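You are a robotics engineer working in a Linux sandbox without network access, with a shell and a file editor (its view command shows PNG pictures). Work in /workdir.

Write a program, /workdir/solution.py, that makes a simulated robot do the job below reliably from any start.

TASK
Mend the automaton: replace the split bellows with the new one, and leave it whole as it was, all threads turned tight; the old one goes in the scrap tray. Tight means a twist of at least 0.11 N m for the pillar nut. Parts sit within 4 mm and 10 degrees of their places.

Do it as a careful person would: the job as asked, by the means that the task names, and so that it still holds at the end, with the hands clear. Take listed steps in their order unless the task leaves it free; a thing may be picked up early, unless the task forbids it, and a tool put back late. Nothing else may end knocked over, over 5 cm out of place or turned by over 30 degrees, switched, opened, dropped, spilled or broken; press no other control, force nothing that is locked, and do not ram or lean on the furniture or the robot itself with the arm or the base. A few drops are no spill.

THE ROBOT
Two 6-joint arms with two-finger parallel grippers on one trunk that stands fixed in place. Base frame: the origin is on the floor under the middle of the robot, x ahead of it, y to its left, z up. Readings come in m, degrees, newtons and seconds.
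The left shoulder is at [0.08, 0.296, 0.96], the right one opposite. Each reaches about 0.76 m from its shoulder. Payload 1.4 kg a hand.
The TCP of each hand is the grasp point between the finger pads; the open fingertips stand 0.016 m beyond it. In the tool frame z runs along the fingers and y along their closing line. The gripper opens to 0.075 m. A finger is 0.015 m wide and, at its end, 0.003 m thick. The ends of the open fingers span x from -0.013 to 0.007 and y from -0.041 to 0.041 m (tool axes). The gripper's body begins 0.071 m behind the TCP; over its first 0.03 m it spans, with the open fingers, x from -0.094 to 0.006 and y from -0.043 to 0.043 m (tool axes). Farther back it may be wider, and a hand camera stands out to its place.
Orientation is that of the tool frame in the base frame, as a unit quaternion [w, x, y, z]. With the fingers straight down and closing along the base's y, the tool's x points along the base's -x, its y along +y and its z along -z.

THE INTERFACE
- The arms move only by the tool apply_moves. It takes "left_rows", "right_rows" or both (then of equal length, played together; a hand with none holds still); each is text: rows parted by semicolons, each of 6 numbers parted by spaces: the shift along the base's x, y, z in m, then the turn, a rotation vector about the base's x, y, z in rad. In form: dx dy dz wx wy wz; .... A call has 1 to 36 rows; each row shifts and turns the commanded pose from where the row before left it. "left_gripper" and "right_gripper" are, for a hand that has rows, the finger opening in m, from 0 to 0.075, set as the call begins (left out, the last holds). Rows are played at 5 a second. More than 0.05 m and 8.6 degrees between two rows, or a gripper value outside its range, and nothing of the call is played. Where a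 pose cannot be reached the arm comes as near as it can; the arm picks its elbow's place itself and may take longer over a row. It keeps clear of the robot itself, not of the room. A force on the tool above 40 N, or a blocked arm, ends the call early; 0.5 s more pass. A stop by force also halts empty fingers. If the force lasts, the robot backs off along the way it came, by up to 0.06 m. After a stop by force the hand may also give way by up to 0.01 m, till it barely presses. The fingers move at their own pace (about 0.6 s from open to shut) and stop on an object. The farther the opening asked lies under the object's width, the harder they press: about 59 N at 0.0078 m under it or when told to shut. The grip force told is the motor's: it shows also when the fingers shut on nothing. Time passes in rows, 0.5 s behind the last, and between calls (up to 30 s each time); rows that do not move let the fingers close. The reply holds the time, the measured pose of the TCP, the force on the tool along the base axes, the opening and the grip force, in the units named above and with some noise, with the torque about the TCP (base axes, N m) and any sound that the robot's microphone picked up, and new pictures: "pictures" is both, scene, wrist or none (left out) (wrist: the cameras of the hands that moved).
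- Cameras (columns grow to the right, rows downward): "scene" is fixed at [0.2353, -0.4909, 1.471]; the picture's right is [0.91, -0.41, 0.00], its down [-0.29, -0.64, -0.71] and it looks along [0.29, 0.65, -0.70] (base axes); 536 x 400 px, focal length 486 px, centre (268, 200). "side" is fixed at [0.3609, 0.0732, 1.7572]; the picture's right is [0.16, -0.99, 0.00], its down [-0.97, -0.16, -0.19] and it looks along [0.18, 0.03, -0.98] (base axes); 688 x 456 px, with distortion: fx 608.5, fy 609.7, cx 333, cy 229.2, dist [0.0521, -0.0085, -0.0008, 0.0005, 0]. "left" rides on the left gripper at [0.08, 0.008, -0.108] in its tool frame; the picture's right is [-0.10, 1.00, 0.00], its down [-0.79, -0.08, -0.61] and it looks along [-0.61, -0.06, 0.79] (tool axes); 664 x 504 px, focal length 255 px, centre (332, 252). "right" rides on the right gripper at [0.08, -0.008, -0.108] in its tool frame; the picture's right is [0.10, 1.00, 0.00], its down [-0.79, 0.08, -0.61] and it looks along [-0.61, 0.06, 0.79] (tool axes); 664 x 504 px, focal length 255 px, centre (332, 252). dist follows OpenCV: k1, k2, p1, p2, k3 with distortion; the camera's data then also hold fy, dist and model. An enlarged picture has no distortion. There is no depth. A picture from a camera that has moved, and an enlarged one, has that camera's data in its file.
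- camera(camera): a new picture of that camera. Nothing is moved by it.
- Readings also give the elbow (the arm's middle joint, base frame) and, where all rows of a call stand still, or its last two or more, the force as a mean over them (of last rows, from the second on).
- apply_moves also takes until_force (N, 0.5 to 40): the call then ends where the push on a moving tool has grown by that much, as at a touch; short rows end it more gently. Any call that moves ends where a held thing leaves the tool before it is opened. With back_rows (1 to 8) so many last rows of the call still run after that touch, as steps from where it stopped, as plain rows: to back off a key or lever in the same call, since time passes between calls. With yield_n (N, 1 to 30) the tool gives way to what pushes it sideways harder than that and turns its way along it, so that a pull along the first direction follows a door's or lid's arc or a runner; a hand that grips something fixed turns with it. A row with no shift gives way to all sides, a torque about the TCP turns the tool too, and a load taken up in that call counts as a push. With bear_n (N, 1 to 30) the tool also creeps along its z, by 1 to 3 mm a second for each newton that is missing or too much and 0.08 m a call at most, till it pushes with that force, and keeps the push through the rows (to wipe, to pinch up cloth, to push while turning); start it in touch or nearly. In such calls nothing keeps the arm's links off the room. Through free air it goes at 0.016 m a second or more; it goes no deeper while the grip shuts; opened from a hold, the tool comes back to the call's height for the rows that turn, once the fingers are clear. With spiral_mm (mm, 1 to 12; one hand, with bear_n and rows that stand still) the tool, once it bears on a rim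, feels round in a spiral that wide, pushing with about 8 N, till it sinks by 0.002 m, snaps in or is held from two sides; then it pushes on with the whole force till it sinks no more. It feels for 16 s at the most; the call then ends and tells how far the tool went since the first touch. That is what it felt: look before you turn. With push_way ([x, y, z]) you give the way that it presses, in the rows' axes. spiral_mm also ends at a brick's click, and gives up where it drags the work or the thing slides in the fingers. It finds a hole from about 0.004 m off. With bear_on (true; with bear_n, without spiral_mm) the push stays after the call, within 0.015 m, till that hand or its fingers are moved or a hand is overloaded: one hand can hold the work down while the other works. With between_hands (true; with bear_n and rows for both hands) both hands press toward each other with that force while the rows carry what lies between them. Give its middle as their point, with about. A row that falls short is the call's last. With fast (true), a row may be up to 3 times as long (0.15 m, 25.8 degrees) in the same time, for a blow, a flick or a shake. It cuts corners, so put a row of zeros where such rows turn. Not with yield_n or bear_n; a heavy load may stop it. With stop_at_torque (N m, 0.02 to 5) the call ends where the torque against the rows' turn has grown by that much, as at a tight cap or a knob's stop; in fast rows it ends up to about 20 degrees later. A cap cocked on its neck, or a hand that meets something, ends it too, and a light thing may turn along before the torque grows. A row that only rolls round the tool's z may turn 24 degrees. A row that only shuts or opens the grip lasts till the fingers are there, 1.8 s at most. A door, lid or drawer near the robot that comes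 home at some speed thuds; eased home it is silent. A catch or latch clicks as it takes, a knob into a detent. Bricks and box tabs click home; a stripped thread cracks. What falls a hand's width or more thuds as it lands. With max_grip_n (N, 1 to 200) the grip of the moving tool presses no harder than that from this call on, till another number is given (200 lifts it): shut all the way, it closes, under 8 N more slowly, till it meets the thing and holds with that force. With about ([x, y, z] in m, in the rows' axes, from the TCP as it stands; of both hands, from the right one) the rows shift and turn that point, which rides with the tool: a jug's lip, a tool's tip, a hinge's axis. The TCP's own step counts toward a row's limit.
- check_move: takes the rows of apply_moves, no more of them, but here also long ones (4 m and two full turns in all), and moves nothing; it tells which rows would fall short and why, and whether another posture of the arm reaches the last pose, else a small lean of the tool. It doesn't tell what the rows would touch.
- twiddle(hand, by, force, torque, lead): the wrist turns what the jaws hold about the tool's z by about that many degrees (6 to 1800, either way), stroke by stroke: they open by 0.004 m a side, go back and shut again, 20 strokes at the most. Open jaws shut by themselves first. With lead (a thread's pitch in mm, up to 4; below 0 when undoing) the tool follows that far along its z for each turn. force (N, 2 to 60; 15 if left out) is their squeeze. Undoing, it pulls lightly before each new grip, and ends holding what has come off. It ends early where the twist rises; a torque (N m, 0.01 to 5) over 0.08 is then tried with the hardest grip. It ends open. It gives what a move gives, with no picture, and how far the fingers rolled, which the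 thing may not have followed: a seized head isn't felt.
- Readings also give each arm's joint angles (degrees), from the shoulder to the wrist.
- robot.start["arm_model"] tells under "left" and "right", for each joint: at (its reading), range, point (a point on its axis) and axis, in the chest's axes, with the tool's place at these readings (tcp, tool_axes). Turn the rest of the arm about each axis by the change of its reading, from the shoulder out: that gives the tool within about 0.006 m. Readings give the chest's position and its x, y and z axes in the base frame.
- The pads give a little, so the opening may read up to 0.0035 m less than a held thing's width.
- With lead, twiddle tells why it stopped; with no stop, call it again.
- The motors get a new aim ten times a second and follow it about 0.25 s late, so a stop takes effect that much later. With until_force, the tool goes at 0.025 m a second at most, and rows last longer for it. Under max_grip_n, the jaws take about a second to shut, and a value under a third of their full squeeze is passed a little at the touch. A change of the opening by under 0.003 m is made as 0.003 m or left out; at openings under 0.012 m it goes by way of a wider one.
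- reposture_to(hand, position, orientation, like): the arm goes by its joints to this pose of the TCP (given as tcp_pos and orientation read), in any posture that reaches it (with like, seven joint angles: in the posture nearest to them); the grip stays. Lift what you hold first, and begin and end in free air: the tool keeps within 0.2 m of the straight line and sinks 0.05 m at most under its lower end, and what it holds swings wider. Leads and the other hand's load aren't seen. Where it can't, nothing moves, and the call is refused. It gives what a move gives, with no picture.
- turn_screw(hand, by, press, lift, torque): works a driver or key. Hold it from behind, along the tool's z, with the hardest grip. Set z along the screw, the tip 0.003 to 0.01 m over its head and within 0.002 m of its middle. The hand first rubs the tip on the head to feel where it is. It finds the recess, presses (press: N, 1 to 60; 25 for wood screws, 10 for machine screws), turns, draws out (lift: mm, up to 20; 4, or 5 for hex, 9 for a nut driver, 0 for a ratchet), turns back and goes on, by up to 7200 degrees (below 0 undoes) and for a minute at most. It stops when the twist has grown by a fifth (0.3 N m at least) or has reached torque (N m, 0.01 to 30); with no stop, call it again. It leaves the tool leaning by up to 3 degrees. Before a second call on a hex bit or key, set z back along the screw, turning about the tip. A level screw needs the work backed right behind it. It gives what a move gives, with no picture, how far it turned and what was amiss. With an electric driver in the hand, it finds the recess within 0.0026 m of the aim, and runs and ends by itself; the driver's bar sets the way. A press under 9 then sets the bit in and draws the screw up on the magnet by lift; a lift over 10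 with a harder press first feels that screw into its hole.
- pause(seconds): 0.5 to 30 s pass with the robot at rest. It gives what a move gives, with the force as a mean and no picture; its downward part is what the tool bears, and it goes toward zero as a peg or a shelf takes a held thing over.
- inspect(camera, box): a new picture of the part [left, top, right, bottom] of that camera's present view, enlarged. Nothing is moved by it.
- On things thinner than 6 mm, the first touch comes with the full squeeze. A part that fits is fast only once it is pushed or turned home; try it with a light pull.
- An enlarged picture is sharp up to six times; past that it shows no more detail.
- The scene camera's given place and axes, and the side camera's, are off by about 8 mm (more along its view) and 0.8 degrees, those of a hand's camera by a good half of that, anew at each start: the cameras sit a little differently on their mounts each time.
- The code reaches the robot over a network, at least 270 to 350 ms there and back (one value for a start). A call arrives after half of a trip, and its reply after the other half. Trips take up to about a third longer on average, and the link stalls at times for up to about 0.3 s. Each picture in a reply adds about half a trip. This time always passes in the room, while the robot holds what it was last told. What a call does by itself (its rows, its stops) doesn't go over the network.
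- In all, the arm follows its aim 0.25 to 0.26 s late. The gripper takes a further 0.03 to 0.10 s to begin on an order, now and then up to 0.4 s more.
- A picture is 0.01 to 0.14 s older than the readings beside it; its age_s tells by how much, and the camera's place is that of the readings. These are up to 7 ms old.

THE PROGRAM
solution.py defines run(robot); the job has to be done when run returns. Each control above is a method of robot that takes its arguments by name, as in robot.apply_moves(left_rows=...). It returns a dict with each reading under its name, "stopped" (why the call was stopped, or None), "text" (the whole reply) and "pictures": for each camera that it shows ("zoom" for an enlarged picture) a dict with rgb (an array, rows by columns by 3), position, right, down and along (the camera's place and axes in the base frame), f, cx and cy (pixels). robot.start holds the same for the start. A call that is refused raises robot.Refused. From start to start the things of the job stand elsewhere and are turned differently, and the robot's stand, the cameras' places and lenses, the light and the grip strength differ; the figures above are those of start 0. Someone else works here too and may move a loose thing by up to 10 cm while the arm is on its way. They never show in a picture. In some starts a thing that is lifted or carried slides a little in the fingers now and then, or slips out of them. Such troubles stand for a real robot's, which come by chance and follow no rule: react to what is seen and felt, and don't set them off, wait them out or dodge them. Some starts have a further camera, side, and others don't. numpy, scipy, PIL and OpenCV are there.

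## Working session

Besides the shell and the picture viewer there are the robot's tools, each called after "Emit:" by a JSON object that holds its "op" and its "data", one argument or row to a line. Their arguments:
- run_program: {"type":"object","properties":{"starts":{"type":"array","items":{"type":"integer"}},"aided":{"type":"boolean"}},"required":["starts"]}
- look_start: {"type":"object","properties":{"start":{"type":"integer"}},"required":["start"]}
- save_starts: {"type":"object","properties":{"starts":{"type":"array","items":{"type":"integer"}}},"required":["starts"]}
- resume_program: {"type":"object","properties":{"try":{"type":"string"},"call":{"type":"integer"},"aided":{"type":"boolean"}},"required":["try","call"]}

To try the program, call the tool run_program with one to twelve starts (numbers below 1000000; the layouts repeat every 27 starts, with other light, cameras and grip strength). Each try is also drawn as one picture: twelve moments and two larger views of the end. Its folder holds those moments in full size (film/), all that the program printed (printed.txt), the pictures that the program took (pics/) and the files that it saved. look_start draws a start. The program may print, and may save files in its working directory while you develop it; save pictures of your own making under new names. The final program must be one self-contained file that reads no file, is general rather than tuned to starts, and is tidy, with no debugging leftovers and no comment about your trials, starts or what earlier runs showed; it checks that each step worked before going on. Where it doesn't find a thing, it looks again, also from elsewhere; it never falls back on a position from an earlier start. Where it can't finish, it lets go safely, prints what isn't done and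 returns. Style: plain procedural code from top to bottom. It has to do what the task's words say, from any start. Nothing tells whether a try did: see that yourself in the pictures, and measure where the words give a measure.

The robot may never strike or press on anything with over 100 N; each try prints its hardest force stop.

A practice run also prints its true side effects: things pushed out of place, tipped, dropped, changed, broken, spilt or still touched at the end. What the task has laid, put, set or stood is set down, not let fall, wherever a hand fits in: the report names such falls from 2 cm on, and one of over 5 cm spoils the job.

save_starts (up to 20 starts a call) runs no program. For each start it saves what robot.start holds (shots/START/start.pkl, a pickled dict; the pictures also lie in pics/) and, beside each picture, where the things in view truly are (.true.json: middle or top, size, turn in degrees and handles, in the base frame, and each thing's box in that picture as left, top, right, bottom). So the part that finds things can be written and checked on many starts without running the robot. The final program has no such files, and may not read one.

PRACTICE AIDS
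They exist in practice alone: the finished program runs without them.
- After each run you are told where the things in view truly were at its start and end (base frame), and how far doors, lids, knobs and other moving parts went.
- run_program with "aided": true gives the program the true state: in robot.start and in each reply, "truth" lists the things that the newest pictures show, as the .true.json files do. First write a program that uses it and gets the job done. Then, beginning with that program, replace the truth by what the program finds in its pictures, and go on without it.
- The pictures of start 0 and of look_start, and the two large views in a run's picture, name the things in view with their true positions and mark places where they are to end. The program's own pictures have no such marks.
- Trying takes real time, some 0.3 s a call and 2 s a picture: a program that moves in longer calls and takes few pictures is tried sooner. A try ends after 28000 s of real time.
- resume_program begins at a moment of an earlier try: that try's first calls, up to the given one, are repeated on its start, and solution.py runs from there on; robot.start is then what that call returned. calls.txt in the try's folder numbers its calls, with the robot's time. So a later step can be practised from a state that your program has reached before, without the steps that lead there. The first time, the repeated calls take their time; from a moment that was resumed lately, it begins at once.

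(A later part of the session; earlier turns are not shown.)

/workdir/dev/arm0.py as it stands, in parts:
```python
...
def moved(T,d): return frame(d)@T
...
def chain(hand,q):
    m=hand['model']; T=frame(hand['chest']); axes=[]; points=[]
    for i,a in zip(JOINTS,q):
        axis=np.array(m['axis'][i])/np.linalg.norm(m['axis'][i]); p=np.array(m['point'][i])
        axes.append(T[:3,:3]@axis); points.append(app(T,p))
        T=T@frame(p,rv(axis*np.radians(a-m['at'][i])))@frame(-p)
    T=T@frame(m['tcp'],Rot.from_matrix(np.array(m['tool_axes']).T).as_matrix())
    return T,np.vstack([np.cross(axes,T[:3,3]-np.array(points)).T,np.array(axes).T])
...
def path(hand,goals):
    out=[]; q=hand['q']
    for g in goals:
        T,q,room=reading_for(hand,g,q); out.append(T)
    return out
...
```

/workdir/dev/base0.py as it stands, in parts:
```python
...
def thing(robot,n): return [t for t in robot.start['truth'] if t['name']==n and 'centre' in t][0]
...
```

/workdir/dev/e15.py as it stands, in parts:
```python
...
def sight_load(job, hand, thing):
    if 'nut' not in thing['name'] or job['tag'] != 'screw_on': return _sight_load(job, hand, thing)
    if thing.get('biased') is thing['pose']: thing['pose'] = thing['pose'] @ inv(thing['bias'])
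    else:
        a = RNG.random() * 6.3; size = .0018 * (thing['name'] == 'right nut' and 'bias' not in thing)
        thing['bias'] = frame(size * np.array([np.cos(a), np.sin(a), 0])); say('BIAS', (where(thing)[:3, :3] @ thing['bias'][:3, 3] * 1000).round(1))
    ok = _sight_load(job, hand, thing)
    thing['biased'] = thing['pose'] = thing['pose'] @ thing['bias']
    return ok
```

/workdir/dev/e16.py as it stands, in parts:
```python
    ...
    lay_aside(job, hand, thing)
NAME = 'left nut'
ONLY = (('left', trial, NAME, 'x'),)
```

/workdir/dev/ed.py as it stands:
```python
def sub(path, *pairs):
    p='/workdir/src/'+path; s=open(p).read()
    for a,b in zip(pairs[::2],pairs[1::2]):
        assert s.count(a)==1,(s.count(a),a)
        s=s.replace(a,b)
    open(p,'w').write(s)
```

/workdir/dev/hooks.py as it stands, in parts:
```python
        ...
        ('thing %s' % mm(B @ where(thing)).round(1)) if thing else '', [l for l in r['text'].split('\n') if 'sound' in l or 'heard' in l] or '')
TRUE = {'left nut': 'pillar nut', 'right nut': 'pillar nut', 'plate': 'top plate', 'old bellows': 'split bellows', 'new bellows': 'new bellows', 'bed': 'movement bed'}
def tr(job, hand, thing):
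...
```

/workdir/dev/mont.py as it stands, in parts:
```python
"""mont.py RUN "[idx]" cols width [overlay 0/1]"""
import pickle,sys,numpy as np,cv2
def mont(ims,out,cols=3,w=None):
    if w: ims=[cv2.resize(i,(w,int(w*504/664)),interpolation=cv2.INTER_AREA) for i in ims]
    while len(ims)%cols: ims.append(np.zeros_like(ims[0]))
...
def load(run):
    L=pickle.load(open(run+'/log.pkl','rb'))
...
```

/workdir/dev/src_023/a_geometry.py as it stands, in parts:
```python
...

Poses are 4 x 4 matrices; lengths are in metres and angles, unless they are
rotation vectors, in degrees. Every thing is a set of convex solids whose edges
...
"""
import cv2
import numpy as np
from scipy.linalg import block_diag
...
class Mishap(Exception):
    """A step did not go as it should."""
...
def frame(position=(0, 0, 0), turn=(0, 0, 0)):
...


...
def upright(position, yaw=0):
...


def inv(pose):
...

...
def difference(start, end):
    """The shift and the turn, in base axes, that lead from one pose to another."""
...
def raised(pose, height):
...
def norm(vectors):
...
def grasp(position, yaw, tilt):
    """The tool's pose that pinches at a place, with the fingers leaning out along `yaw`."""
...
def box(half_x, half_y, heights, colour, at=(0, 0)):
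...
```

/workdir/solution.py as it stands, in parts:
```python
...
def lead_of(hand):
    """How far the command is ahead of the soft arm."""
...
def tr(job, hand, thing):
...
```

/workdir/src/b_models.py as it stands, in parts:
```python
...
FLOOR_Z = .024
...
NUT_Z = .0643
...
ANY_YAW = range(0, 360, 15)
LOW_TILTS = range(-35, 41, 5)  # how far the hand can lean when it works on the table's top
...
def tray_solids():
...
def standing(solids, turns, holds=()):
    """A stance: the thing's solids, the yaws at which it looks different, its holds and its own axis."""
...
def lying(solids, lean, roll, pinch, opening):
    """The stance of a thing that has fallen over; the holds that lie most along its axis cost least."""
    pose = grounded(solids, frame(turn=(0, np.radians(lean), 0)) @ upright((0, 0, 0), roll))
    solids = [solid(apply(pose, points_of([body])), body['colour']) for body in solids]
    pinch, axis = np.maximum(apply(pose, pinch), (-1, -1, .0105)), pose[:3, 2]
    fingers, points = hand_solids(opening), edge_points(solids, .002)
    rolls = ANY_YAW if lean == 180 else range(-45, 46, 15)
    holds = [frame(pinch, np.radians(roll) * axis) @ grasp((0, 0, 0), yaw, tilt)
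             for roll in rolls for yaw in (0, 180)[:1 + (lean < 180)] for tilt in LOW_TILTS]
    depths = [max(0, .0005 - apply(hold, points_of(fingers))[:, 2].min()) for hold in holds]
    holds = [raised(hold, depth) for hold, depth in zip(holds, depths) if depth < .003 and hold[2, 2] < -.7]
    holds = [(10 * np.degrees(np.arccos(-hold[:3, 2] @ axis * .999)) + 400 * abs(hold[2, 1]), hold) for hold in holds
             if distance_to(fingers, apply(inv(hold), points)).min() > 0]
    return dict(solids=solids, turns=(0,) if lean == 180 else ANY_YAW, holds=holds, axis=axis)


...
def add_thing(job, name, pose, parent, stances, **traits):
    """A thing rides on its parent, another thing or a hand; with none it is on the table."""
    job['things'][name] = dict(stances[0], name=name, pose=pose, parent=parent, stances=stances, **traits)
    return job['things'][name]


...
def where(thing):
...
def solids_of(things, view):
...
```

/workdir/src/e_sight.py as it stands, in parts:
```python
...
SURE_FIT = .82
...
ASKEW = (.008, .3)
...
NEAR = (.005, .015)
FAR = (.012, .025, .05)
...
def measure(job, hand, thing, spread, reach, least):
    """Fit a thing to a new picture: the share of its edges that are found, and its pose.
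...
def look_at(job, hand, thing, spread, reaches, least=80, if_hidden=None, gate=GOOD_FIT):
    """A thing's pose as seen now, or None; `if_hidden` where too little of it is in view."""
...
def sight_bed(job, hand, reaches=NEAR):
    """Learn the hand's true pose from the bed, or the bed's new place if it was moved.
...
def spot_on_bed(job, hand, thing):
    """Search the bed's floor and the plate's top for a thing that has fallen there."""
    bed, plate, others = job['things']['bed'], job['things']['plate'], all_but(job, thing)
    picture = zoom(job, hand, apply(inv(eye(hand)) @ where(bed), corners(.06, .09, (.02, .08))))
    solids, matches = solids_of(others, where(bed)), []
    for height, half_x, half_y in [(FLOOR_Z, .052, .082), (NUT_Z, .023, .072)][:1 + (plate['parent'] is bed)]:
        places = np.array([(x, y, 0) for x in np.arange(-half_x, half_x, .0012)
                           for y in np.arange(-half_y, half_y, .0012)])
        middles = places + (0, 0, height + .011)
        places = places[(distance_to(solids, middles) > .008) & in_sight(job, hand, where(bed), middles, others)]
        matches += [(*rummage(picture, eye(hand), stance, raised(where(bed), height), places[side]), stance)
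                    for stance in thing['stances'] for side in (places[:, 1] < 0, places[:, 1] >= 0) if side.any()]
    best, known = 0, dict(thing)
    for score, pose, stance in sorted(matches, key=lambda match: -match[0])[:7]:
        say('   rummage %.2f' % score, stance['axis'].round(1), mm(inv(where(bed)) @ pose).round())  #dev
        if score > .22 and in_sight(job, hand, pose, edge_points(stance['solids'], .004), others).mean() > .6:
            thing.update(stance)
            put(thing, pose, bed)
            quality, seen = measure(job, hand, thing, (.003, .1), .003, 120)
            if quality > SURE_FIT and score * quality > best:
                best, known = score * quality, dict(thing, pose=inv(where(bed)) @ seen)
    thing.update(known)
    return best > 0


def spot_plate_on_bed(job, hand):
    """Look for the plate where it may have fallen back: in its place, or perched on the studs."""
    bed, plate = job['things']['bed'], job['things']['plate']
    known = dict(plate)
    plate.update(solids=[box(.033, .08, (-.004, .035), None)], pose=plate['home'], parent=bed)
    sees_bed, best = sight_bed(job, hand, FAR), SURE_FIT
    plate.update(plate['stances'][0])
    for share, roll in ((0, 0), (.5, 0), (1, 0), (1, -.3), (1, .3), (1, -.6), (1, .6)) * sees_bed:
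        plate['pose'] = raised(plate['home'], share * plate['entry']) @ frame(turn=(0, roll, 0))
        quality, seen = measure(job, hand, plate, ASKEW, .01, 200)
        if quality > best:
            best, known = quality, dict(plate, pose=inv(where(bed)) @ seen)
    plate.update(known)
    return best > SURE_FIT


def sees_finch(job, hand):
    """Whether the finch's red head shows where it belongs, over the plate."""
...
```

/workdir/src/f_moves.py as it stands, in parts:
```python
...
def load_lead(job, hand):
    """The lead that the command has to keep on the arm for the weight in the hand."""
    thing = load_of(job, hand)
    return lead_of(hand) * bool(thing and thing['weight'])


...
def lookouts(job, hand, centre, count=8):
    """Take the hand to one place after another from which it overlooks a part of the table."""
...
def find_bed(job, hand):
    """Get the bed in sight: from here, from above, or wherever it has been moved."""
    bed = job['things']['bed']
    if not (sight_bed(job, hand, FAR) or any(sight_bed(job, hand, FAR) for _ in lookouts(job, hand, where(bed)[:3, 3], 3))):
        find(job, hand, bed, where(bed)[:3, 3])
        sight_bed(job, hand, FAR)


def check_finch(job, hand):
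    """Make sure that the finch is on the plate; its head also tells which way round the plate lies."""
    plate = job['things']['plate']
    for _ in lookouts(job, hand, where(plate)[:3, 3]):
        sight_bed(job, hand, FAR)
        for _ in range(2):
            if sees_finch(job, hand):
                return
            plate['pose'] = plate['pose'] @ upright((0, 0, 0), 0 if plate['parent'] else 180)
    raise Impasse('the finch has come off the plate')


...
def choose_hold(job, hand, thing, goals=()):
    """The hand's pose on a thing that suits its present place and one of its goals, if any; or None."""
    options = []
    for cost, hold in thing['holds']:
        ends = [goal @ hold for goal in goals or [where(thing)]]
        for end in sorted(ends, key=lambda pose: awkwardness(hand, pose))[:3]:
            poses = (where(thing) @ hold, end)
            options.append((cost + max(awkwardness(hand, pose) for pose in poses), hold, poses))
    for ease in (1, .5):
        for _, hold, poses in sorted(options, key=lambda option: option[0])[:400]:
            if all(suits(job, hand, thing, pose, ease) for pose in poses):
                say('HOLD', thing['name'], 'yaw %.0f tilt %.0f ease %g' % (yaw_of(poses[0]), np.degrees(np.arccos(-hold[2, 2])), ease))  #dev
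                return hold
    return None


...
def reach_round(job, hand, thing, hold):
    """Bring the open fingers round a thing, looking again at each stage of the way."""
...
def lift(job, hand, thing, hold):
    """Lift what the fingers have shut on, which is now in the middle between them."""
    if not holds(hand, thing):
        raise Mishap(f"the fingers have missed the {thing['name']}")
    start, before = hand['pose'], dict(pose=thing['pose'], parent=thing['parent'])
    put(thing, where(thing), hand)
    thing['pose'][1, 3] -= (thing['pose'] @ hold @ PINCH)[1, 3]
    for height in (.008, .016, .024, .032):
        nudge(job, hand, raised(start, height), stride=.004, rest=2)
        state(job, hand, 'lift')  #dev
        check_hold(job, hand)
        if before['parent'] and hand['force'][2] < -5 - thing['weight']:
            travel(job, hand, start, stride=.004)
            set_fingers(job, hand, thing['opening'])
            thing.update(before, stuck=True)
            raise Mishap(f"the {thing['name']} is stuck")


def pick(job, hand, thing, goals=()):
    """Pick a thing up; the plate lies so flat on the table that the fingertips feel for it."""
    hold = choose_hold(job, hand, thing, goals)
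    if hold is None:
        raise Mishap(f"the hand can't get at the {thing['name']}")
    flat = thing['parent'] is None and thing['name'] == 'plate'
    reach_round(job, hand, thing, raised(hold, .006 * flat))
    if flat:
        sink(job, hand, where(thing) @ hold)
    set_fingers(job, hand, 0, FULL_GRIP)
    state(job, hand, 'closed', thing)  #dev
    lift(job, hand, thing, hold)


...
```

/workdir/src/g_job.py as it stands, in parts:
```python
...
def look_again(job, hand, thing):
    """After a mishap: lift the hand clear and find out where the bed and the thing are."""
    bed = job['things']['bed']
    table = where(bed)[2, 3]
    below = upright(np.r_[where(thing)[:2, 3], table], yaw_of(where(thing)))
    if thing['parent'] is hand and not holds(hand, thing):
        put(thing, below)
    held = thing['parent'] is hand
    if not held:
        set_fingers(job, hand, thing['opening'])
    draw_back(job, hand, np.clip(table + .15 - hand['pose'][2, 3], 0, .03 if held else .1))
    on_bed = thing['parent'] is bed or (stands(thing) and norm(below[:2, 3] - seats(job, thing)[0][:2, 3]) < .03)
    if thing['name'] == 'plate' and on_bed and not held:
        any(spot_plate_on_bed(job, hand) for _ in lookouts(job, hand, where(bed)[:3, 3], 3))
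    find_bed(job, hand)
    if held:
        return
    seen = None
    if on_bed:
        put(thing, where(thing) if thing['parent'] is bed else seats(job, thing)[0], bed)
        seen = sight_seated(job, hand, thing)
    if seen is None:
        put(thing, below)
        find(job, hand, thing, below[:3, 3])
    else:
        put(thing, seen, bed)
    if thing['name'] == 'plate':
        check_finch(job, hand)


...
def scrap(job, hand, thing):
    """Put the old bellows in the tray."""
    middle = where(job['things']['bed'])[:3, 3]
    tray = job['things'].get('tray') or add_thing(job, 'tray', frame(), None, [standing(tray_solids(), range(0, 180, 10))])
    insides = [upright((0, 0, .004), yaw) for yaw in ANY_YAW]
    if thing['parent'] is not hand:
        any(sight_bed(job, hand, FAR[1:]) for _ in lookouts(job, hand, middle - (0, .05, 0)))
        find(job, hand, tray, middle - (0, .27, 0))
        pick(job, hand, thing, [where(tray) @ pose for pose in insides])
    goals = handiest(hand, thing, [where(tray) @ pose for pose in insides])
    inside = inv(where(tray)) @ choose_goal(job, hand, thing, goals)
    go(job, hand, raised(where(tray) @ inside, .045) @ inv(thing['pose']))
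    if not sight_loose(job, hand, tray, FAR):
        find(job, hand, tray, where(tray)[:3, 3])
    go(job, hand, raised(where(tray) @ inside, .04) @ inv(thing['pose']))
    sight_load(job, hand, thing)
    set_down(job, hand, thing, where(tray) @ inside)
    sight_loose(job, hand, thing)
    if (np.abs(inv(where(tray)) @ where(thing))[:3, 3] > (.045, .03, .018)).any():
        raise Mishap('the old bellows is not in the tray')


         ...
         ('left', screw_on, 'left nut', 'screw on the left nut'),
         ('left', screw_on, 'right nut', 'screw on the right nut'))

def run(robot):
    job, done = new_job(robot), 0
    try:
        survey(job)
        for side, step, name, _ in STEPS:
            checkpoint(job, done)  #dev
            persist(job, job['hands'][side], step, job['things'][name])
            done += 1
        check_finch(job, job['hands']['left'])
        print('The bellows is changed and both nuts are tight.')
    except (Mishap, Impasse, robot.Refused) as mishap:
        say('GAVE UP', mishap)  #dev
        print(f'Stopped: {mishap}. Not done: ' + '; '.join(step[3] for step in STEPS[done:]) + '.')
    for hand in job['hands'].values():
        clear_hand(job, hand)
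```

```bash
cd /workdir && python3 - <<'E'
import sys,glob; sys.path.insert(0,'dev')
from mont import *
for d in sorted(glob.glob('runs/024_*')):
    L=load(d); out=[]; last=None; first=None
    for i,l in enumerate(L):
        t=[t for t in l['truth'] or [] if t['name']=='movement bed' and 'centre' in t]
        if not t: continue
        c=np.array(t[0]['centre'][:2])*1000
        if first is None: first=c
        key=l['tag'].split(' ')[0][:5]+':'+''.join((l['things'][n][1] or '-')[0] for n in ('left nut','right nut','plate'))
        c=tuple(int(v) for v in np.round(c-first))
        if c!=last: out.append('%s%s'%(key,str(c).replace(' ',''))); last=c
    print(d[-2:],*out[1:])
E
```

```text
81 lay_a:bbb(-1,0) lay_a:bbb(-2,0)
82 lay_a:bbb(-1,0) lay_a:bbb(-2,0) lay_a:-bb(-3,-1) lay_a:-bb(-4,-1)
84 lay_a:bbb(-1,0) lay_a:bbb(-2,0) lay_a:-bb(-2,-1)
86 lay_a:bbb(-1,0) lay_a:bbb(-2,0) lay_a:lbb(-2,-1)
88 lay_a:-bb(-1,0) screw:b-b(0,0) fetch:bbb(0,-1)
89 lay_a:bbb(-1,0) lay_a:-bb(-1,-1)
90 lay_a:-bb(1,0) screw:b-b(1,1) screw:bbb(0,1)
92 lay_a:bbb(-1,0) lay_a:-bb(-2,-1) screw:b-b(-1,-1)
95 lay_a:-bb(1,0) screw:b-b(1,-1) screw:bbb(1,0)
96 screw:b-b(-1,1)
97 lay_a:bbb(-1,0) screw:bbb(-2,0)
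99 lay_a:bbb(-1,0) lay_a:bbb(-2,0) lay_a:-bb(-3,-1) lay_a:-lb(-4,-1)
```

```bash
cd /workdir && python3 - <<'E'
import sys; sys.path.insert(0,'dev')
from ed import sub
sub('a_geometry.py','''Poses are 4 x 4 matrices;''','''The left hand unscrews the two pillar nuts and lays them and the top plate, with
the finch on it, on the table. The right hand puts the split bellows in the tray.
The left hand then seats the new bellows and the plate and screws the nuts tight.

Poses are 4 x 4 matrices;''')
sub('b_models.py','''    rolls = ANY_YAW if lean == 180 else range(-45, 46, 15)
    holds = [frame(pinch, np.radians(roll) * axis) @ grasp((0, 0, 0), yaw, tilt)
             for roll in rolls for yaw in (0, 180)[:1 + (lean < 180)] for tilt in LOW_TILTS]
''','''    spins, yaws = (ANY_YAW, (0,)) if lean == 180 else (range(-45, 46, 15), (0, 180))
    holds = [frame(pinch, np.radians(spin) * axis) @ grasp((0, 0, 0), yaw, tilt)
             for spin in spins for yaw in yaws for tilt in LOW_TILTS]
''',"parent=parent, stances=stances, **traits)","parent=parent, stances=stances, tried=[], **traits)")
sub('e_sight.py','''    solids, matches = solids_of(others, where(bed)), []
    for height, half_x, half_y in [(FLOOR_Z, .052, .082), (NUT_Z, .023, .072)][:1 + (plate['parent'] is bed)]:
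''','''    solids, faces, matches = solids_of(others, where(bed)), [(FLOOR_Z, .052, .082)], []
    if plate['parent'] is bed:
        faces.append((NUT_Z, .023, .072))
    for height, half_x, half_y in faces:
''','''    """Look for the plate where it may have fallen back: in its place, or perched on the studs."""
    bed, plate = job['things']['bed'], job['things']['plate']
    known = dict(plate)
    plate.update(solids=[box(.033, .08, (-.004, .035), None)], pose=plate['home'], parent=bed)
    sees_bed, best = sight_bed(job, hand, FAR), SURE_FIT
    plate.update(plate['stances'][0])
    for share, roll in ((0, 0), (.5, 0), (1, 0), (1, -.3), (1, .3), (1, -.6), (1, .6)) * sees_bed:
        plate['pose'] = raised(plate['home'], share * plate['entry']) @ frame(turn=(0, roll, 0))
        quality, seen = measure(job, hand, plate, ASKEW, .01, 200)
        if quality > best:
            best, known = quality, dict(plate, pose=inv(where(bed)) @ seen)
''','''    """Look for the plate where it may have fallen back: in its place, or perched on the studs.

    While the bed is sighted, a blank box stands in for the plate and hides all that it might.
    """
    bed, plate = job['things']['bed'], job['things']['plate']
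    best, known = SURE_FIT, dict(plate)
    plate.update(solids=[box(.033, .08, (-.004, .035), None)], pose=plate['home'], parent=bed)
    if sight_bed(job, hand, FAR):
        for share, roll in ((0, 0), (.5, 0), (1, 0), (1, -.3), (1, .3), (1, -.6), (1, .6)):
            pose = raised(plate['home'], share * plate['entry']) @ frame(turn=(0, roll, 0))
            plate.update(plate['stances'][0], pose=pose)
            quality, seen = measure(job, hand, plate, ASKEW, .01, 200)
            if quality > best:
                best, known = quality, dict(plate, pose=inv(where(bed)) @ seen)
''')
sub('f_moves.py','''def check_finch(job, hand):
    """Make sure that the finch is on the plate; its head also tells which way round the plate lies."""
    plate = job['things']['plate']
    for _ in lookouts(job, hand, where(plate)[:3, 3]):
        sight_bed(job, hand, FAR)
        for _ in range(2):
            if sees_finch(job, hand):
                return
            plate['pose'] = plate['pose'] @ upright((0, 0, 0), 0 if plate['parent'] else 180)
''','''def check_finch(job, hand, plate):
    """Make sure that the finch is on the plate; its head also tells which way round a loose plate lies."""
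    poses = [plate['pose'] @ upright((0, 0, 0), yaw) for yaw in ((0,) if plate['parent'] else (0, 180))]
    for _ in lookouts(job, hand, where(plate)[:3, 3]):
        sight_bed(job, hand, FAR)
        for pose in poses:
            plate['pose'] = pose
            if sees_finch(job, hand):
                return
''','''    """Get the bed in sight: from here, from above, or wherever it has been moved."""
    bed = job['things']['bed']
    if not (sight_bed(job, hand, FAR) or any(sight_bed(job, hand, FAR) for _ in lookouts(job, hand, where(bed)[:3, 3], 3))):
''','''    """Get the bed in sight: from here, from above, or wherever it has been moved."""
    bed = job['things']['bed']
    if sight_bed(job, hand, FAR):
        return
    if not any(sight_bed(job, hand, FAR) for _ in lookouts(job, hand, where(bed)[:3, 3], 3)):
''','''    """The hand's pose on a thing that suits its present place and one of its goals, if any; or None."""
    options = []
    for cost, hold in thing['holds']:
''','''    """The hand's pose on a thing that suits its present place and one of its goals, if any; or None.

    Holds like those that were just tried in vain come last.
    """
    options = []
    for cost, hold in thing['holds']:
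        changes = [difference(pose, where(thing) @ hold) for pose in thing['tried']]
        cost += 150 * sum(norm(change[:3]) < .02 and norm(change[3:]) < .5 for change in changes)
''','''    reach_round(job, hand, thing, raised(hold, .006 * flat))
''','''    thing['tried'].append(where(thing) @ hold)
    reach_round(job, hand, thing, raised(hold, .006) if flat else hold)
''','''    start, before = hand['pose'], dict(pose=thing['pose'], parent=thing['parent'])
''','''    start, before = hand['pose'], dict(pose=thing['pose'], parent=thing['parent'])
    thing['tried'].clear()
''','''    return lead_of(hand) * bool(thing and thing['weight'])
''','''    return lead_of(hand) if thing and thing['weight'] else np.zeros(6)
''','''    bed = job['things']['bed']

    def look():
        spreads = ((.003, .1), ASKEW) if sight_bed(job, hand) else ()
        poses = (look_at(job, hand, thing, spread, NEAR, gate=SURE_FIT) for spread in spreads)
        return next((pose for pose in poses if pose is not None), None)

    seen = look()
    if seen is None:
        others = (look() for _ in lookouts(job, hand, where(bed)[:3, 3], 3))
        seen = next((pose for pose in others if pose is not None), None)
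    tr(job, hand, thing)  #dev
    return seen
''','''    for _ in chain([hand['pose']], lookouts(job, hand, where(job['things']['bed'])[:3, 3], 3)):
        if sight_bed(job, hand):
            for spread in ((.003, .1), ASKEW):
                seen = look_at(job, hand, thing, spread, NEAR, gate=SURE_FIT)
                tr(job, hand, thing)  #dev
                if seen is not None:
                    return seen
    return None
''')
sub('a_geometry.py','import cv2\n','from itertools import chain\n\nimport cv2\n')
sub('g_job.py','''        any(spot_plate_on_bed(job, hand) for _ in lookouts(job, hand, where(bed)[:3, 3], 3))
''','''        for _ in lookouts(job, hand, where(bed)[:3, 3], 3):
            if spot_plate_on_bed(job, hand):
                break
''','''        check_finch(job, hand)
''','''        check_finch(job, hand, thing)
''','''    tray = job['things'].get('tray') or add_thing(job, 'tray', frame(), None, [standing(tray_solids(), range(0, 180, 10))])
    insides = [upright((0, 0, .004), yaw) for yaw in ANY_YAW]
    if thing['parent'] is not hand:
        any(sight_bed(job, hand, FAR[1:]) for _ in lookouts(job, hand, middle - (0, .05, 0)))
''','''    if 'tray' not in job['things']:
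        add_thing(job, 'tray', frame(), None, [standing(tray_solids(), range(0, 180, 10))])
    tray, insides = job['things']['tray'], [upright((0, 0, .004), yaw) for yaw in ANY_YAW]
    if thing['parent'] is not hand:
        if not any(sight_bed(job, hand, FAR[1:]) for _ in lookouts(job, hand, middle - (0, .05, 0))):
            raise Mishap('the bed is not where it was')
''','''         ('left', screw_on, 'right nut', 'screw on the right nut'))''','''         ('left', screw_on, 'right nut', 'screw on the right nut'),
         ('left', check_finch, 'plate', 'see the finch in its place'))''','''        check_finch(job, job['hands']['left'])
''','')
E
python3 dev/mk.py final && python3 dev/undef.py; awk 'length>120 {print FILENAME": "FNR": "length}' solution.py; wc solution.py; grep -n "say(\|state(\|tr(\|LOG\|#dev\|truth" solution.py; python3 -m pyflakes solution.py 2>&1 | head
```

```text
undefined set() unused set()
 1760  9640 77278 solution.py
python3.13: No module named pyflakes
```

```bash
cd /workdir && ls runs | tail -10 && wc -l solution.py src/*.py
```

```text
024_start89
024_start90
024_start92
024_start95
024_start96
024_start97
024_start99
025_start54
026_start56
027_start84
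  1760 solution.py
   184 src/a_geometry.py
   171 src/b_models.py
   238 src/c_vision.py
   172 src/d_arm.py
   251 src/e_sight.py
   522 src/f_moves.py
   262 src/g_job.py
  3560 total
```

```bash
cd /workdir && cat src/g_job.py
```

```text
# ---------------------------------------------------------------- the job

BENCH = np.array([.46, .05, .74])  # the part of the bench before the robot, where the search begins
ATTEMPTS = 6


def new_job(robot):
    job = dict(robot=robot, things={})
    job['hands'] = {side: new_hand(job, side) for side in ('left', 'right')}
    bed = add_thing(job, 'bed', frame(BENCH), None, [standing(bed_solids(), range(-30, 31, 6))])
    for name, kind, place in (('plate', plate_kind(), (0, 0, PLATE_Z)),
                              ('old bellows', bellows_kind(OLD_FOLDS), (0, BELLOWS_Y, FLOOR_Z)),
                              ('left nut', nut_kind(), (0, PILLAR_Y, NUT_Z)),
                              ('right nut', nut_kind(), (0, -PILLAR_Y, NUT_Z))):
        add_thing(job, name, frame(place), bed, home=frame(place), **kind)
    add_thing(job, 'finch', frame(), job['things']['plate'], [standing(finch_solids(), ())])
    return job


def calibrate_camera(job, hand):
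    """Picture the fingertips before several grounds, on the way out to the side."""
    side, pictures = np.sign(hand['arm']['point'][0][1]), []
    for y, tilt in ((.13, 0), (.22, 0), (.33, 0), (.33, 15), (.22, 15), (.38, -8)):
        travel(job, hand, grasp((.3, side * y, .98), 0, tilt), gap=WIDE_OPEN, rest=1)
        pictures.append(fingertip_picture(job, hand))
        if len(pictures) >= 3 and calibrate(hand, pictures):
            return park(job, hand)
    raise Mishap(f"the {hand['name']} camera doesn't show the fingertips")


def survey(job):
    """Find the automaton, the bare parts of the table round it and the new bellows."""
    left, bed = job['hands']['left'], job['things']['bed']
    calibrate_camera(job, job['hands']['right'])
    calibrate_camera(job, left)
    find(job, left, bed, BENCH)
    sight_bed(job, left, FAR[1:])
    middle = where(bed)[:3, 3]
    x, y = np.meshgrid(np.arange(.25, middle[0] + .15, .005), middle[1] + np.arange(-.25, .35, .005))
    job.update(cells=np.dstack([x, y, 0 * x + middle[2]]), bare=np.zeros(x.shape, bool))
    for _ in lookouts(job, left, middle + (0, .05, 0), 4):
        if sight_bed(job, left, FAR):
            scan_table(job, left)
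    new = add_thing(job, 'new bellows', frame(), None, home=job['things']['old bellows']['home'],
                    **bellows_kind(NEW_FOLDS))
    find(job, left, new, middle + (0, .05, 0))


def look_again(job, hand, thing):
    """After a mishap: lift the hand clear and find out where the bed and the thing are."""
    bed = job['things']['bed']
    table = where(bed)[2, 3]
    below = upright(np.r_[where(thing)[:2, 3], table], yaw_of(where(thing)))
    if thing['parent'] is hand and not holds(hand, thing):
        put(thing, below)
    held = thing['parent'] is hand
    if not held:
        set_fingers(job, hand, thing['opening'])
    draw_back(job, hand, np.clip(table + .15 - hand['pose'][2, 3], 0, .03 if held else .1))
    on_bed = thing['parent'] is bed or (stands(thing) and norm(below[:2, 3] - seats(job, thing)[0][:2, 3]) < .03)
    if thing['name'] == 'plate' and on_bed and not held:
        for _ in lookouts(job, hand, where(bed)[:3, 3], 3):
            if spot_plate_on_bed(job, hand):
                break
    find_bed(job, hand)
    if held:
        return
    seen = None
    if on_bed:
        put(thing, where(thing) if thing['parent'] is bed else seats(job, thing)[0], bed)
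        seen = sight_seated(job, hand, thing)
    if seen is None:
        put(thing, below)
        find(job, hand, thing, below[:3, 3])
    else:
        put(thing, seen, bed)
    if thing['name'] == 'plate':
        check_finch(job, hand, thing)


def lay_down(job, hand, thing, near, poses, swings=(0,)):
    """Set a held thing down near a place, on a spot that is seen to be bare."""
    goal = choose_goal(job, hand, thing, bare_spots(job, thing, near, poses), swings)
    for _ in range(4):
        say('SPOT', mm(inv(where(job['things']['bed'])) @ goal))  #dev
        go(job, hand, raised(goal, .04) @ inv(thing['pose']))
        sight_bed(job, hand, FAR[:1])
        sight_load(job, hand, thing)
        scan_table(job, hand)
        spots = bare_spots(job, thing, near, poses)
        if any(np.allclose(spot, goal) for spot in spots):
            return set_down(job, hand, thing, goal)
        goal = choose_goal(job, hand, thing, spots, swings)
    raise Mishap(f"there is no room for the {thing['name']}")


def lay_aside(job, hand, thing):
    """Stand a part on the bare table, unless it is there already."""
    if thing['parent'] is None:
        return
    if thing['parent'] is not hand:
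        threaded = on_stud(job, thing) and (thing.pop('stuck', False) or rise_of(thing) < THREAD - PITCH)
        (unscrew if threaded else pick)(job, hand, thing)
    lay_down(job, hand, thing, where(thing)[:3, 3],
             [(.001 * abs(yaw), upright((0, 0, 0), yaw_of(where(thing)) + yaw)) for yaw in (0, -30, 30, -60, 60)])
    locate(job, hand, thing)


def righting(job, hand, thing):
    """Where and how to lay a held thing down as nearly upright as the hand can lean.

    It is laid before the bed and crosswise to the arm, where the hand can also lean
    the other way, to take it for a further turn.
    """
    front = where(job['things']['bed']) @ frame((-.13, 0, 0))
    height, tilt = max(((grasp((0, 0, 0), 0, tilt) @ thing['pose'])[2, :3] @ thing['axis'], tilt) for tilt in LOW_TILTS)
    poses = [grasp((0, 0, 0), bearing(hand, front) + yaw, tilt) @ thing['pose'] for yaw in (-90, -65, 65, 90)]
    say('TURN to tilt', tilt, 'lean %.0f' % np.degrees(np.arccos(height * .9999)))  #dev
    return (front[:3, 3], [(0, grounded(thing['solids'], pose)) for pose in poses],
            (0,) if height > .9 else (0, np.sign(tilt) * np.ptp(LOW_TILTS)))


def at_hand(job, hand, thing):
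    """Whether a part stands upright on the table where a hand can take it to its place."""
    return thing['parent'] is None and stands(thing) and choose_hold(job, hand, thing, seats(job, thing)) is not None


def handy_hand(job, thing):
    """The nearer hand, unless only the other can get at a thing."""
    hands = sorted(job['hands'].values(), key=lambda hand: norm(from_shoulder(hand, where(thing))))
    return next((hand for hand in hands if choose_hold(job, hand, thing) is not None), hands[0])


def fetch(job, hand, thing):
    """Stand a stray part upright before the bed, in as many grips as that takes."""
    for _ in range(5):
        if at_hand(job, job['hands']['left'], thing):
            return
        if thing['parent'] is not hand:
            pick(job, hand, thing)
        lay_down(job, hand, thing, *righting(job, hand, thing))
        find(job, hand, thing, where(thing)[:3, 3])
    raise Mishap(f"the {thing['name']} won't stand up")


def scrap(job, hand, thing):
    """Put the old bellows in the tray."""
    middle = where(job['things']['bed'])[:3, 3]
    if 'tray' not in job['things']:
        add_thing(job, 'tray', frame(), None, [standing(tray_solids(), range(0, 180, 10))])
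    tray, insides = job['things']['tray'], [upright((0, 0, .004), yaw) for yaw in ANY_YAW]
    if thing['parent'] is not hand:
        if not any(sight_bed(job, hand, FAR[1:]) for _ in lookouts(job, hand, middle - (0, .05, 0))):
            raise Mishap('the bed is not where it was')
        find(job, hand, tray, middle - (0, .27, 0))
        pick(job, hand, thing, [where(tray) @ pose for pose in insides])
    goals = handiest(hand, thing, [where(tray) @ pose for pose in insides])
    inside = inv(where(tray)) @ choose_goal(job, hand, thing, goals)
    go(job, hand, raised(where(tray) @ inside, .045) @ inv(thing['pose']))
    if not sight_loose(job, hand, tray, FAR):
        find(job, hand, tray, where(tray)[:3, 3])
    go(job, hand, raised(where(tray) @ inside, .04) @ inv(thing['pose']))
    sight_load(job, hand, thing)
    set_down(job, hand, thing, where(tray) @ inside)
    sight_loose(job, hand, thing)
    if (np.abs(inv(where(tray)) @ where(thing))[:3, 3] > (.045, .03, .018)).any():
        raise Mishap('the old bellows is not in the tray')


def bring(job, hand, thing):
    """Take a part from the table to its place; one that is held or sits askew is gripped anew."""
    lay_aside(job, hand, thing)
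    if not at_hand(job, hand, thing):
        persist(job, handy_hand(job, thing), fetch, thing)
        make_way(job, hand)
    pick(job, hand, thing, seats(job, thing))
    seat(job, hand, thing)


def put_in(job, hand, thing):
    """Put the new bellows or the plate in its place."""
    if thing['parent'] is job['things']['bed'] and lies_right(job, hand, thing):
        return
    bring(job, hand, thing)
    if not lies_right(job, hand, thing):
        raise Mishap(f"the {thing['name']} doesn't sit right")


def screw_on(job, hand, nut):
    """Set a nut on its stud, run it down and tighten it."""
    if not on_stud(job, nut):
        bring(job, hand, nut)
    begin_strokes(job, hand, nut)
    run_down(job, hand, nut)
    tighten(job, hand, nut)
    if not lies_right(job, hand, nut):
        raise Mishap(f"the {nut['name']} doesn't sit right")


def persist(job, hand, step, thing):
    """Do a step, and after a mishap look again and take it up from where things are."""
    for attempt in range(ATTEMPTS):
        try:
            job['tag'] = step.__name__  #dev
            say('=====', step.__name__, thing['name'], hand['reply']['time_s'])  #dev
            make_way(job, hand)
            if attempt:
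                look_again(job, hand, thing)
            return step(job, hand, thing)
        except Mishap as mishap:
            say('MISHAP', mishap)  #dev
            tr(job, hand, thing)  #dev
            if attempt == ATTEMPTS - 1:
                raise Impasse(mishap)
            print(f'Trying again: {mishap}.')


def clear_hand(job, hand):
    """Stand what the hand still holds on the table, and take the hand away."""
    thing = load_of(job, hand)
    try:
        if thing and holds(hand, thing):
            lay_aside(job, hand, thing)
    except Mishap as mishap:
        print(f'While letting go: {mishap}.')
    try:
        if thing and thing['parent'] is hand:
            if holds(hand, thing):
                sink(job, hand, raised(hand['pose'], where(job['things']['bed'])[2, 3] - where(thing)[2, 3]))
            release(job, hand, thing)
        if hand['gap'] < .03:
            set_fingers(job, hand, .035)
        park(job, hand)
    except Mishap as mishap:
        print(f'While drawing back: {mishap}.')


STEPS = (('left', lay_aside, 'left nut', 'take off the left nut'),
         ('left', lay_aside, 'right nut', 'take off the right nut'),
         ('left', lay_aside, 'plate', 'lift off the top plate'),
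         ('right', scrap, 'old bellows', 'put the split bellows in the tray'),
         ('left', put_in, 'new bellows', 'put in the new bellows'),
         ('left', put_in, 'plate', 'put back the top plate'),
         ('left', screw_on, 'left nut', 'screw on the left nut'),
         ('left', screw_on, 'right nut', 'screw on the right nut'),
         ('left', check_finch, 'plate', 'see the finch in its place'))


def run(robot):
    job, done = new_job(robot), 0
    try:
        survey(job)
        for side, step, name, _ in STEPS:
            checkpoint(job, done)  #dev
            persist(job, job['hands'][side], step, job['things'][name])
            done += 1
        print('The bellows is changed and both nuts are tight.')
    except (Mishap, Impasse, robot.Refused) as mishap:
        say('GAVE UP', mishap)  #dev
        print(f'Stopped: {mishap}. Not done: ' + '; '.join(step[3] for step in STEPS[done:]) + '.')
    for hand in job['hands'].values():
        clear_hand(job, hand)
```

```bash
cd /workdir && cat dev/hooks.py && cat dev/mk.py
```

```text
# ---- development hooks
import pickle, base64, zlib, time
np.set_printoptions(precision=2, suppress=True, linewidth=200)
LOG = []
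def say(*a):
    with open('log.txt', 'a') as f: print(*a, file=f)
def mm(T): return np.r_[T[:3, 3] * 1000, np.degrees(turn_of(T))]
def md(e): return np.r_[e[:3] * 1000, np.degrees(e[3:])]
def keep_picture(job, hand, reply):
    p = reply['pictures']['zoom']
    LOG.append(dict(tag=job.get('tag', ''), jpg=cv2.imencode('.jpg', p['rgb'][:, :, ::-1], [1, 93])[1], pic={k: p[k] for k in ('f', 'cx', 'cy')},
        truth=reply.get('truth'), side=hand['name'], true=hand['pose'], mount=hand['mount'], gap=hand['gap'], read=hand['reading'], q=hand['joints'],
        things={n: (where(t), t['parent'] and t['parent']['name'], next((i for i, s in enumerate(t['stances']) if s['solids'] is t['solids']), 0)) for n, t in job['things'].items()}))
def note_fit(job, hand, thing, picture, solids, others, prior, pose, quality, reach):
    LOG[-1].update(thing=thing['name'], prior=prior, pose=pose, quality=quality, tag=LOG[-1]['tag'] + ' ' + thing['name'] + ' %.2f' % quality,
        spots=expected_edges(picture, solids, pose, others, .0007)[1].astype(np.float32))
    d = difference(eye(hand) @ prior, eye(hand) @ pose)
    if thing['name'] == 'bed': d = difference(hand['pose'], where(thing) @ inv(pose) @ hand['mount'])
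    say('  #%d look %s %s q %.2f reach %g' % (len(LOG) - 1, hand['name'][0], thing['name'], quality, reach), md(d).round(1))
def state(job, hand, tag, thing=None):
    r = hand['reply']; n = hand['name']; B = inv(where(job['things']['bed'])); T = B @ hand['pose'] @ PINCH
    thing = thing or load_of(job, hand)
    say(' %-6s' % tag, 't', r['time_s'], 'pinch', (T[:3, 3] * 1000).round(1), 'yaw %.0f' % yaw_of(T), 'lag', md(difference(hand['reading'], hand['command']))[:3].round(1), 'F', r[n + '_force'], 'Tz', r[n + '_torque'][2], 'gap', hand['gap'],
        ('thing %s' % mm(B @ where(thing)).round(1)) if thing else '', [l for l in r['text'].split('\n') if 'sound' in l or 'heard' in l] or '')
TRUE = {'left nut': 'pillar nut', 'right nut': 'pillar nut', 'plate': 'top plate', 'old bellows': 'split bellows', 'new bellows': 'new bellows', 'bed': 'movement bed'}
def tr(job, hand, thing):
    T = LOG[-1]['truth'] if LOG else None
    if T: say('    TR', [(t['name'][:9], t['centre'], t['yaw'], t['tilt']) for t in T if 'centre' in t and t['name'] in (TRUE.get(thing['name']), 'movement bed')])
def true_thing(job, n):
    t = [t for t in job['robot'].start['truth'] if t['name'] == n and 'centre' in t][0]
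    return upright(np.r_[t['centre'][:2], .74], t['yaw'] + 90)
class Counter:
    def __init__(s, robot): s._r = robot; s.n = 0
    def __getattr__(s, k):
        v = getattr(s._r, k)
        if k in ('start', 'Refused'): return v
        def f(**kw):
            s.n += 1
            return v(**kw)
        return f
def checkpoint(job, number):
    job['done'] = number + len(ALL_STEPS) - len(STEPS); name = str(job['done'])
    r = job.pop('robot'); pickle.dump(job, open('ck_%s.pkl' % name, 'wb')); job['robot'] = r
    say('CHECKPOINT', name, 'call', r.n, 'wall', round(time.time() - T0)); pickle.dump(LOG, open('log.pkl', 'wb'))
def restore(robot):
    job = pickle.loads(zlib.decompress(base64.b64decode(STATE))); job['robot'] = robot
    for t in job['things'].values():
        n = t['name']; k = next(i for i, s in enumerate(t['stances']) if s['solids'] is t['solids']) if 'stances' in t and not stands(t) else 0
        t.update(nut_kind() if 'nut' in n else plate_kind() if n == 'plate' else bellows_kind(NEW_FOLDS if 'new' in n else OLD_FOLDS) if 'bellows' in n else
                 dict(stances=[standing(globals()[n + '_solids'](), dict(bed=range(-30, 31, 6), tray=range(0, 180, 10), finch=())[n])]))
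        t.update(t['stances'][k])
    for hand in job['hands'].values():
        old = hand['reading']; take_reply(hand, robot.start)
        if norm(difference(old, hand['reading'])[:3]) > .002: hand['command'] = hand['reading']
    if 'on_restore' in globals(): on_restore(job)
    return job
def juggle(job, hand, thing):
    while thing.get('juggled', 0) < JUGGLE:
        if thing['parent'] is None: pick(job, hand, thing)
        lay_aside(job, hand, thing); thing['juggled'] = thing.get('juggled', 0) + 1
JUGGLE = globals().get('JUGGLE', 0)
if JUGGLE: STEPS = STEPS[:1] + (('left', juggle, 'left nut', 'j'),) + STEPS[1:4] + (('left', juggle, 'new bellows', 'j'),) + STEPS[4:5] + (('left', juggle, 'plate', 'j'),) + STEPS[5:]
ALL_STEPS = STEPS
if 'STATE' in globals():
    new_job = restore; survey = lambda job: None
    STEPS = globals().get('ONLY') or STEPS[pickle.loads(zlib.decompress(base64.b64decode(STATE)))['done']:]
_run = run
def run(robot):
    global T0; T0 = time.time()
    try: _run(Counter(robot))
    except Exception:
        import traceback; say(traceback.format_exc()); raise
    finally: pickle.dump(LOG, open('log.pkl', 'wb')); say('END wall', round(time.time() - T0))
"""mk.py [experiment.py|-] [checkpoint.pkl] -> solution.py ; mk.py final -> tidy build"""
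import sys,glob,base64,zlib,subprocess
src=''.join(open(f).read() for f in sorted(glob.glob('/workdir/src/*.py')))
a=sys.argv[1:]
if a and a[0]=='final':
    src=''.join(l for l in src.splitlines(True) if not l.rstrip().endswith('#dev'))
else:
    if a and a[0]!='-': src+=open(a[0]).read()
    if len(a)>1: src+='\nSTATE=%r\n'%base64.b64encode(zlib.compress(open(a[1],'rb').read()))
    src+='\n'+open('/workdir/dev/hooks.py').read()
open('/workdir/solution.py','w').write(src)
subprocess.run(['python3','-c','import solution'],cwd='/workdir')
```

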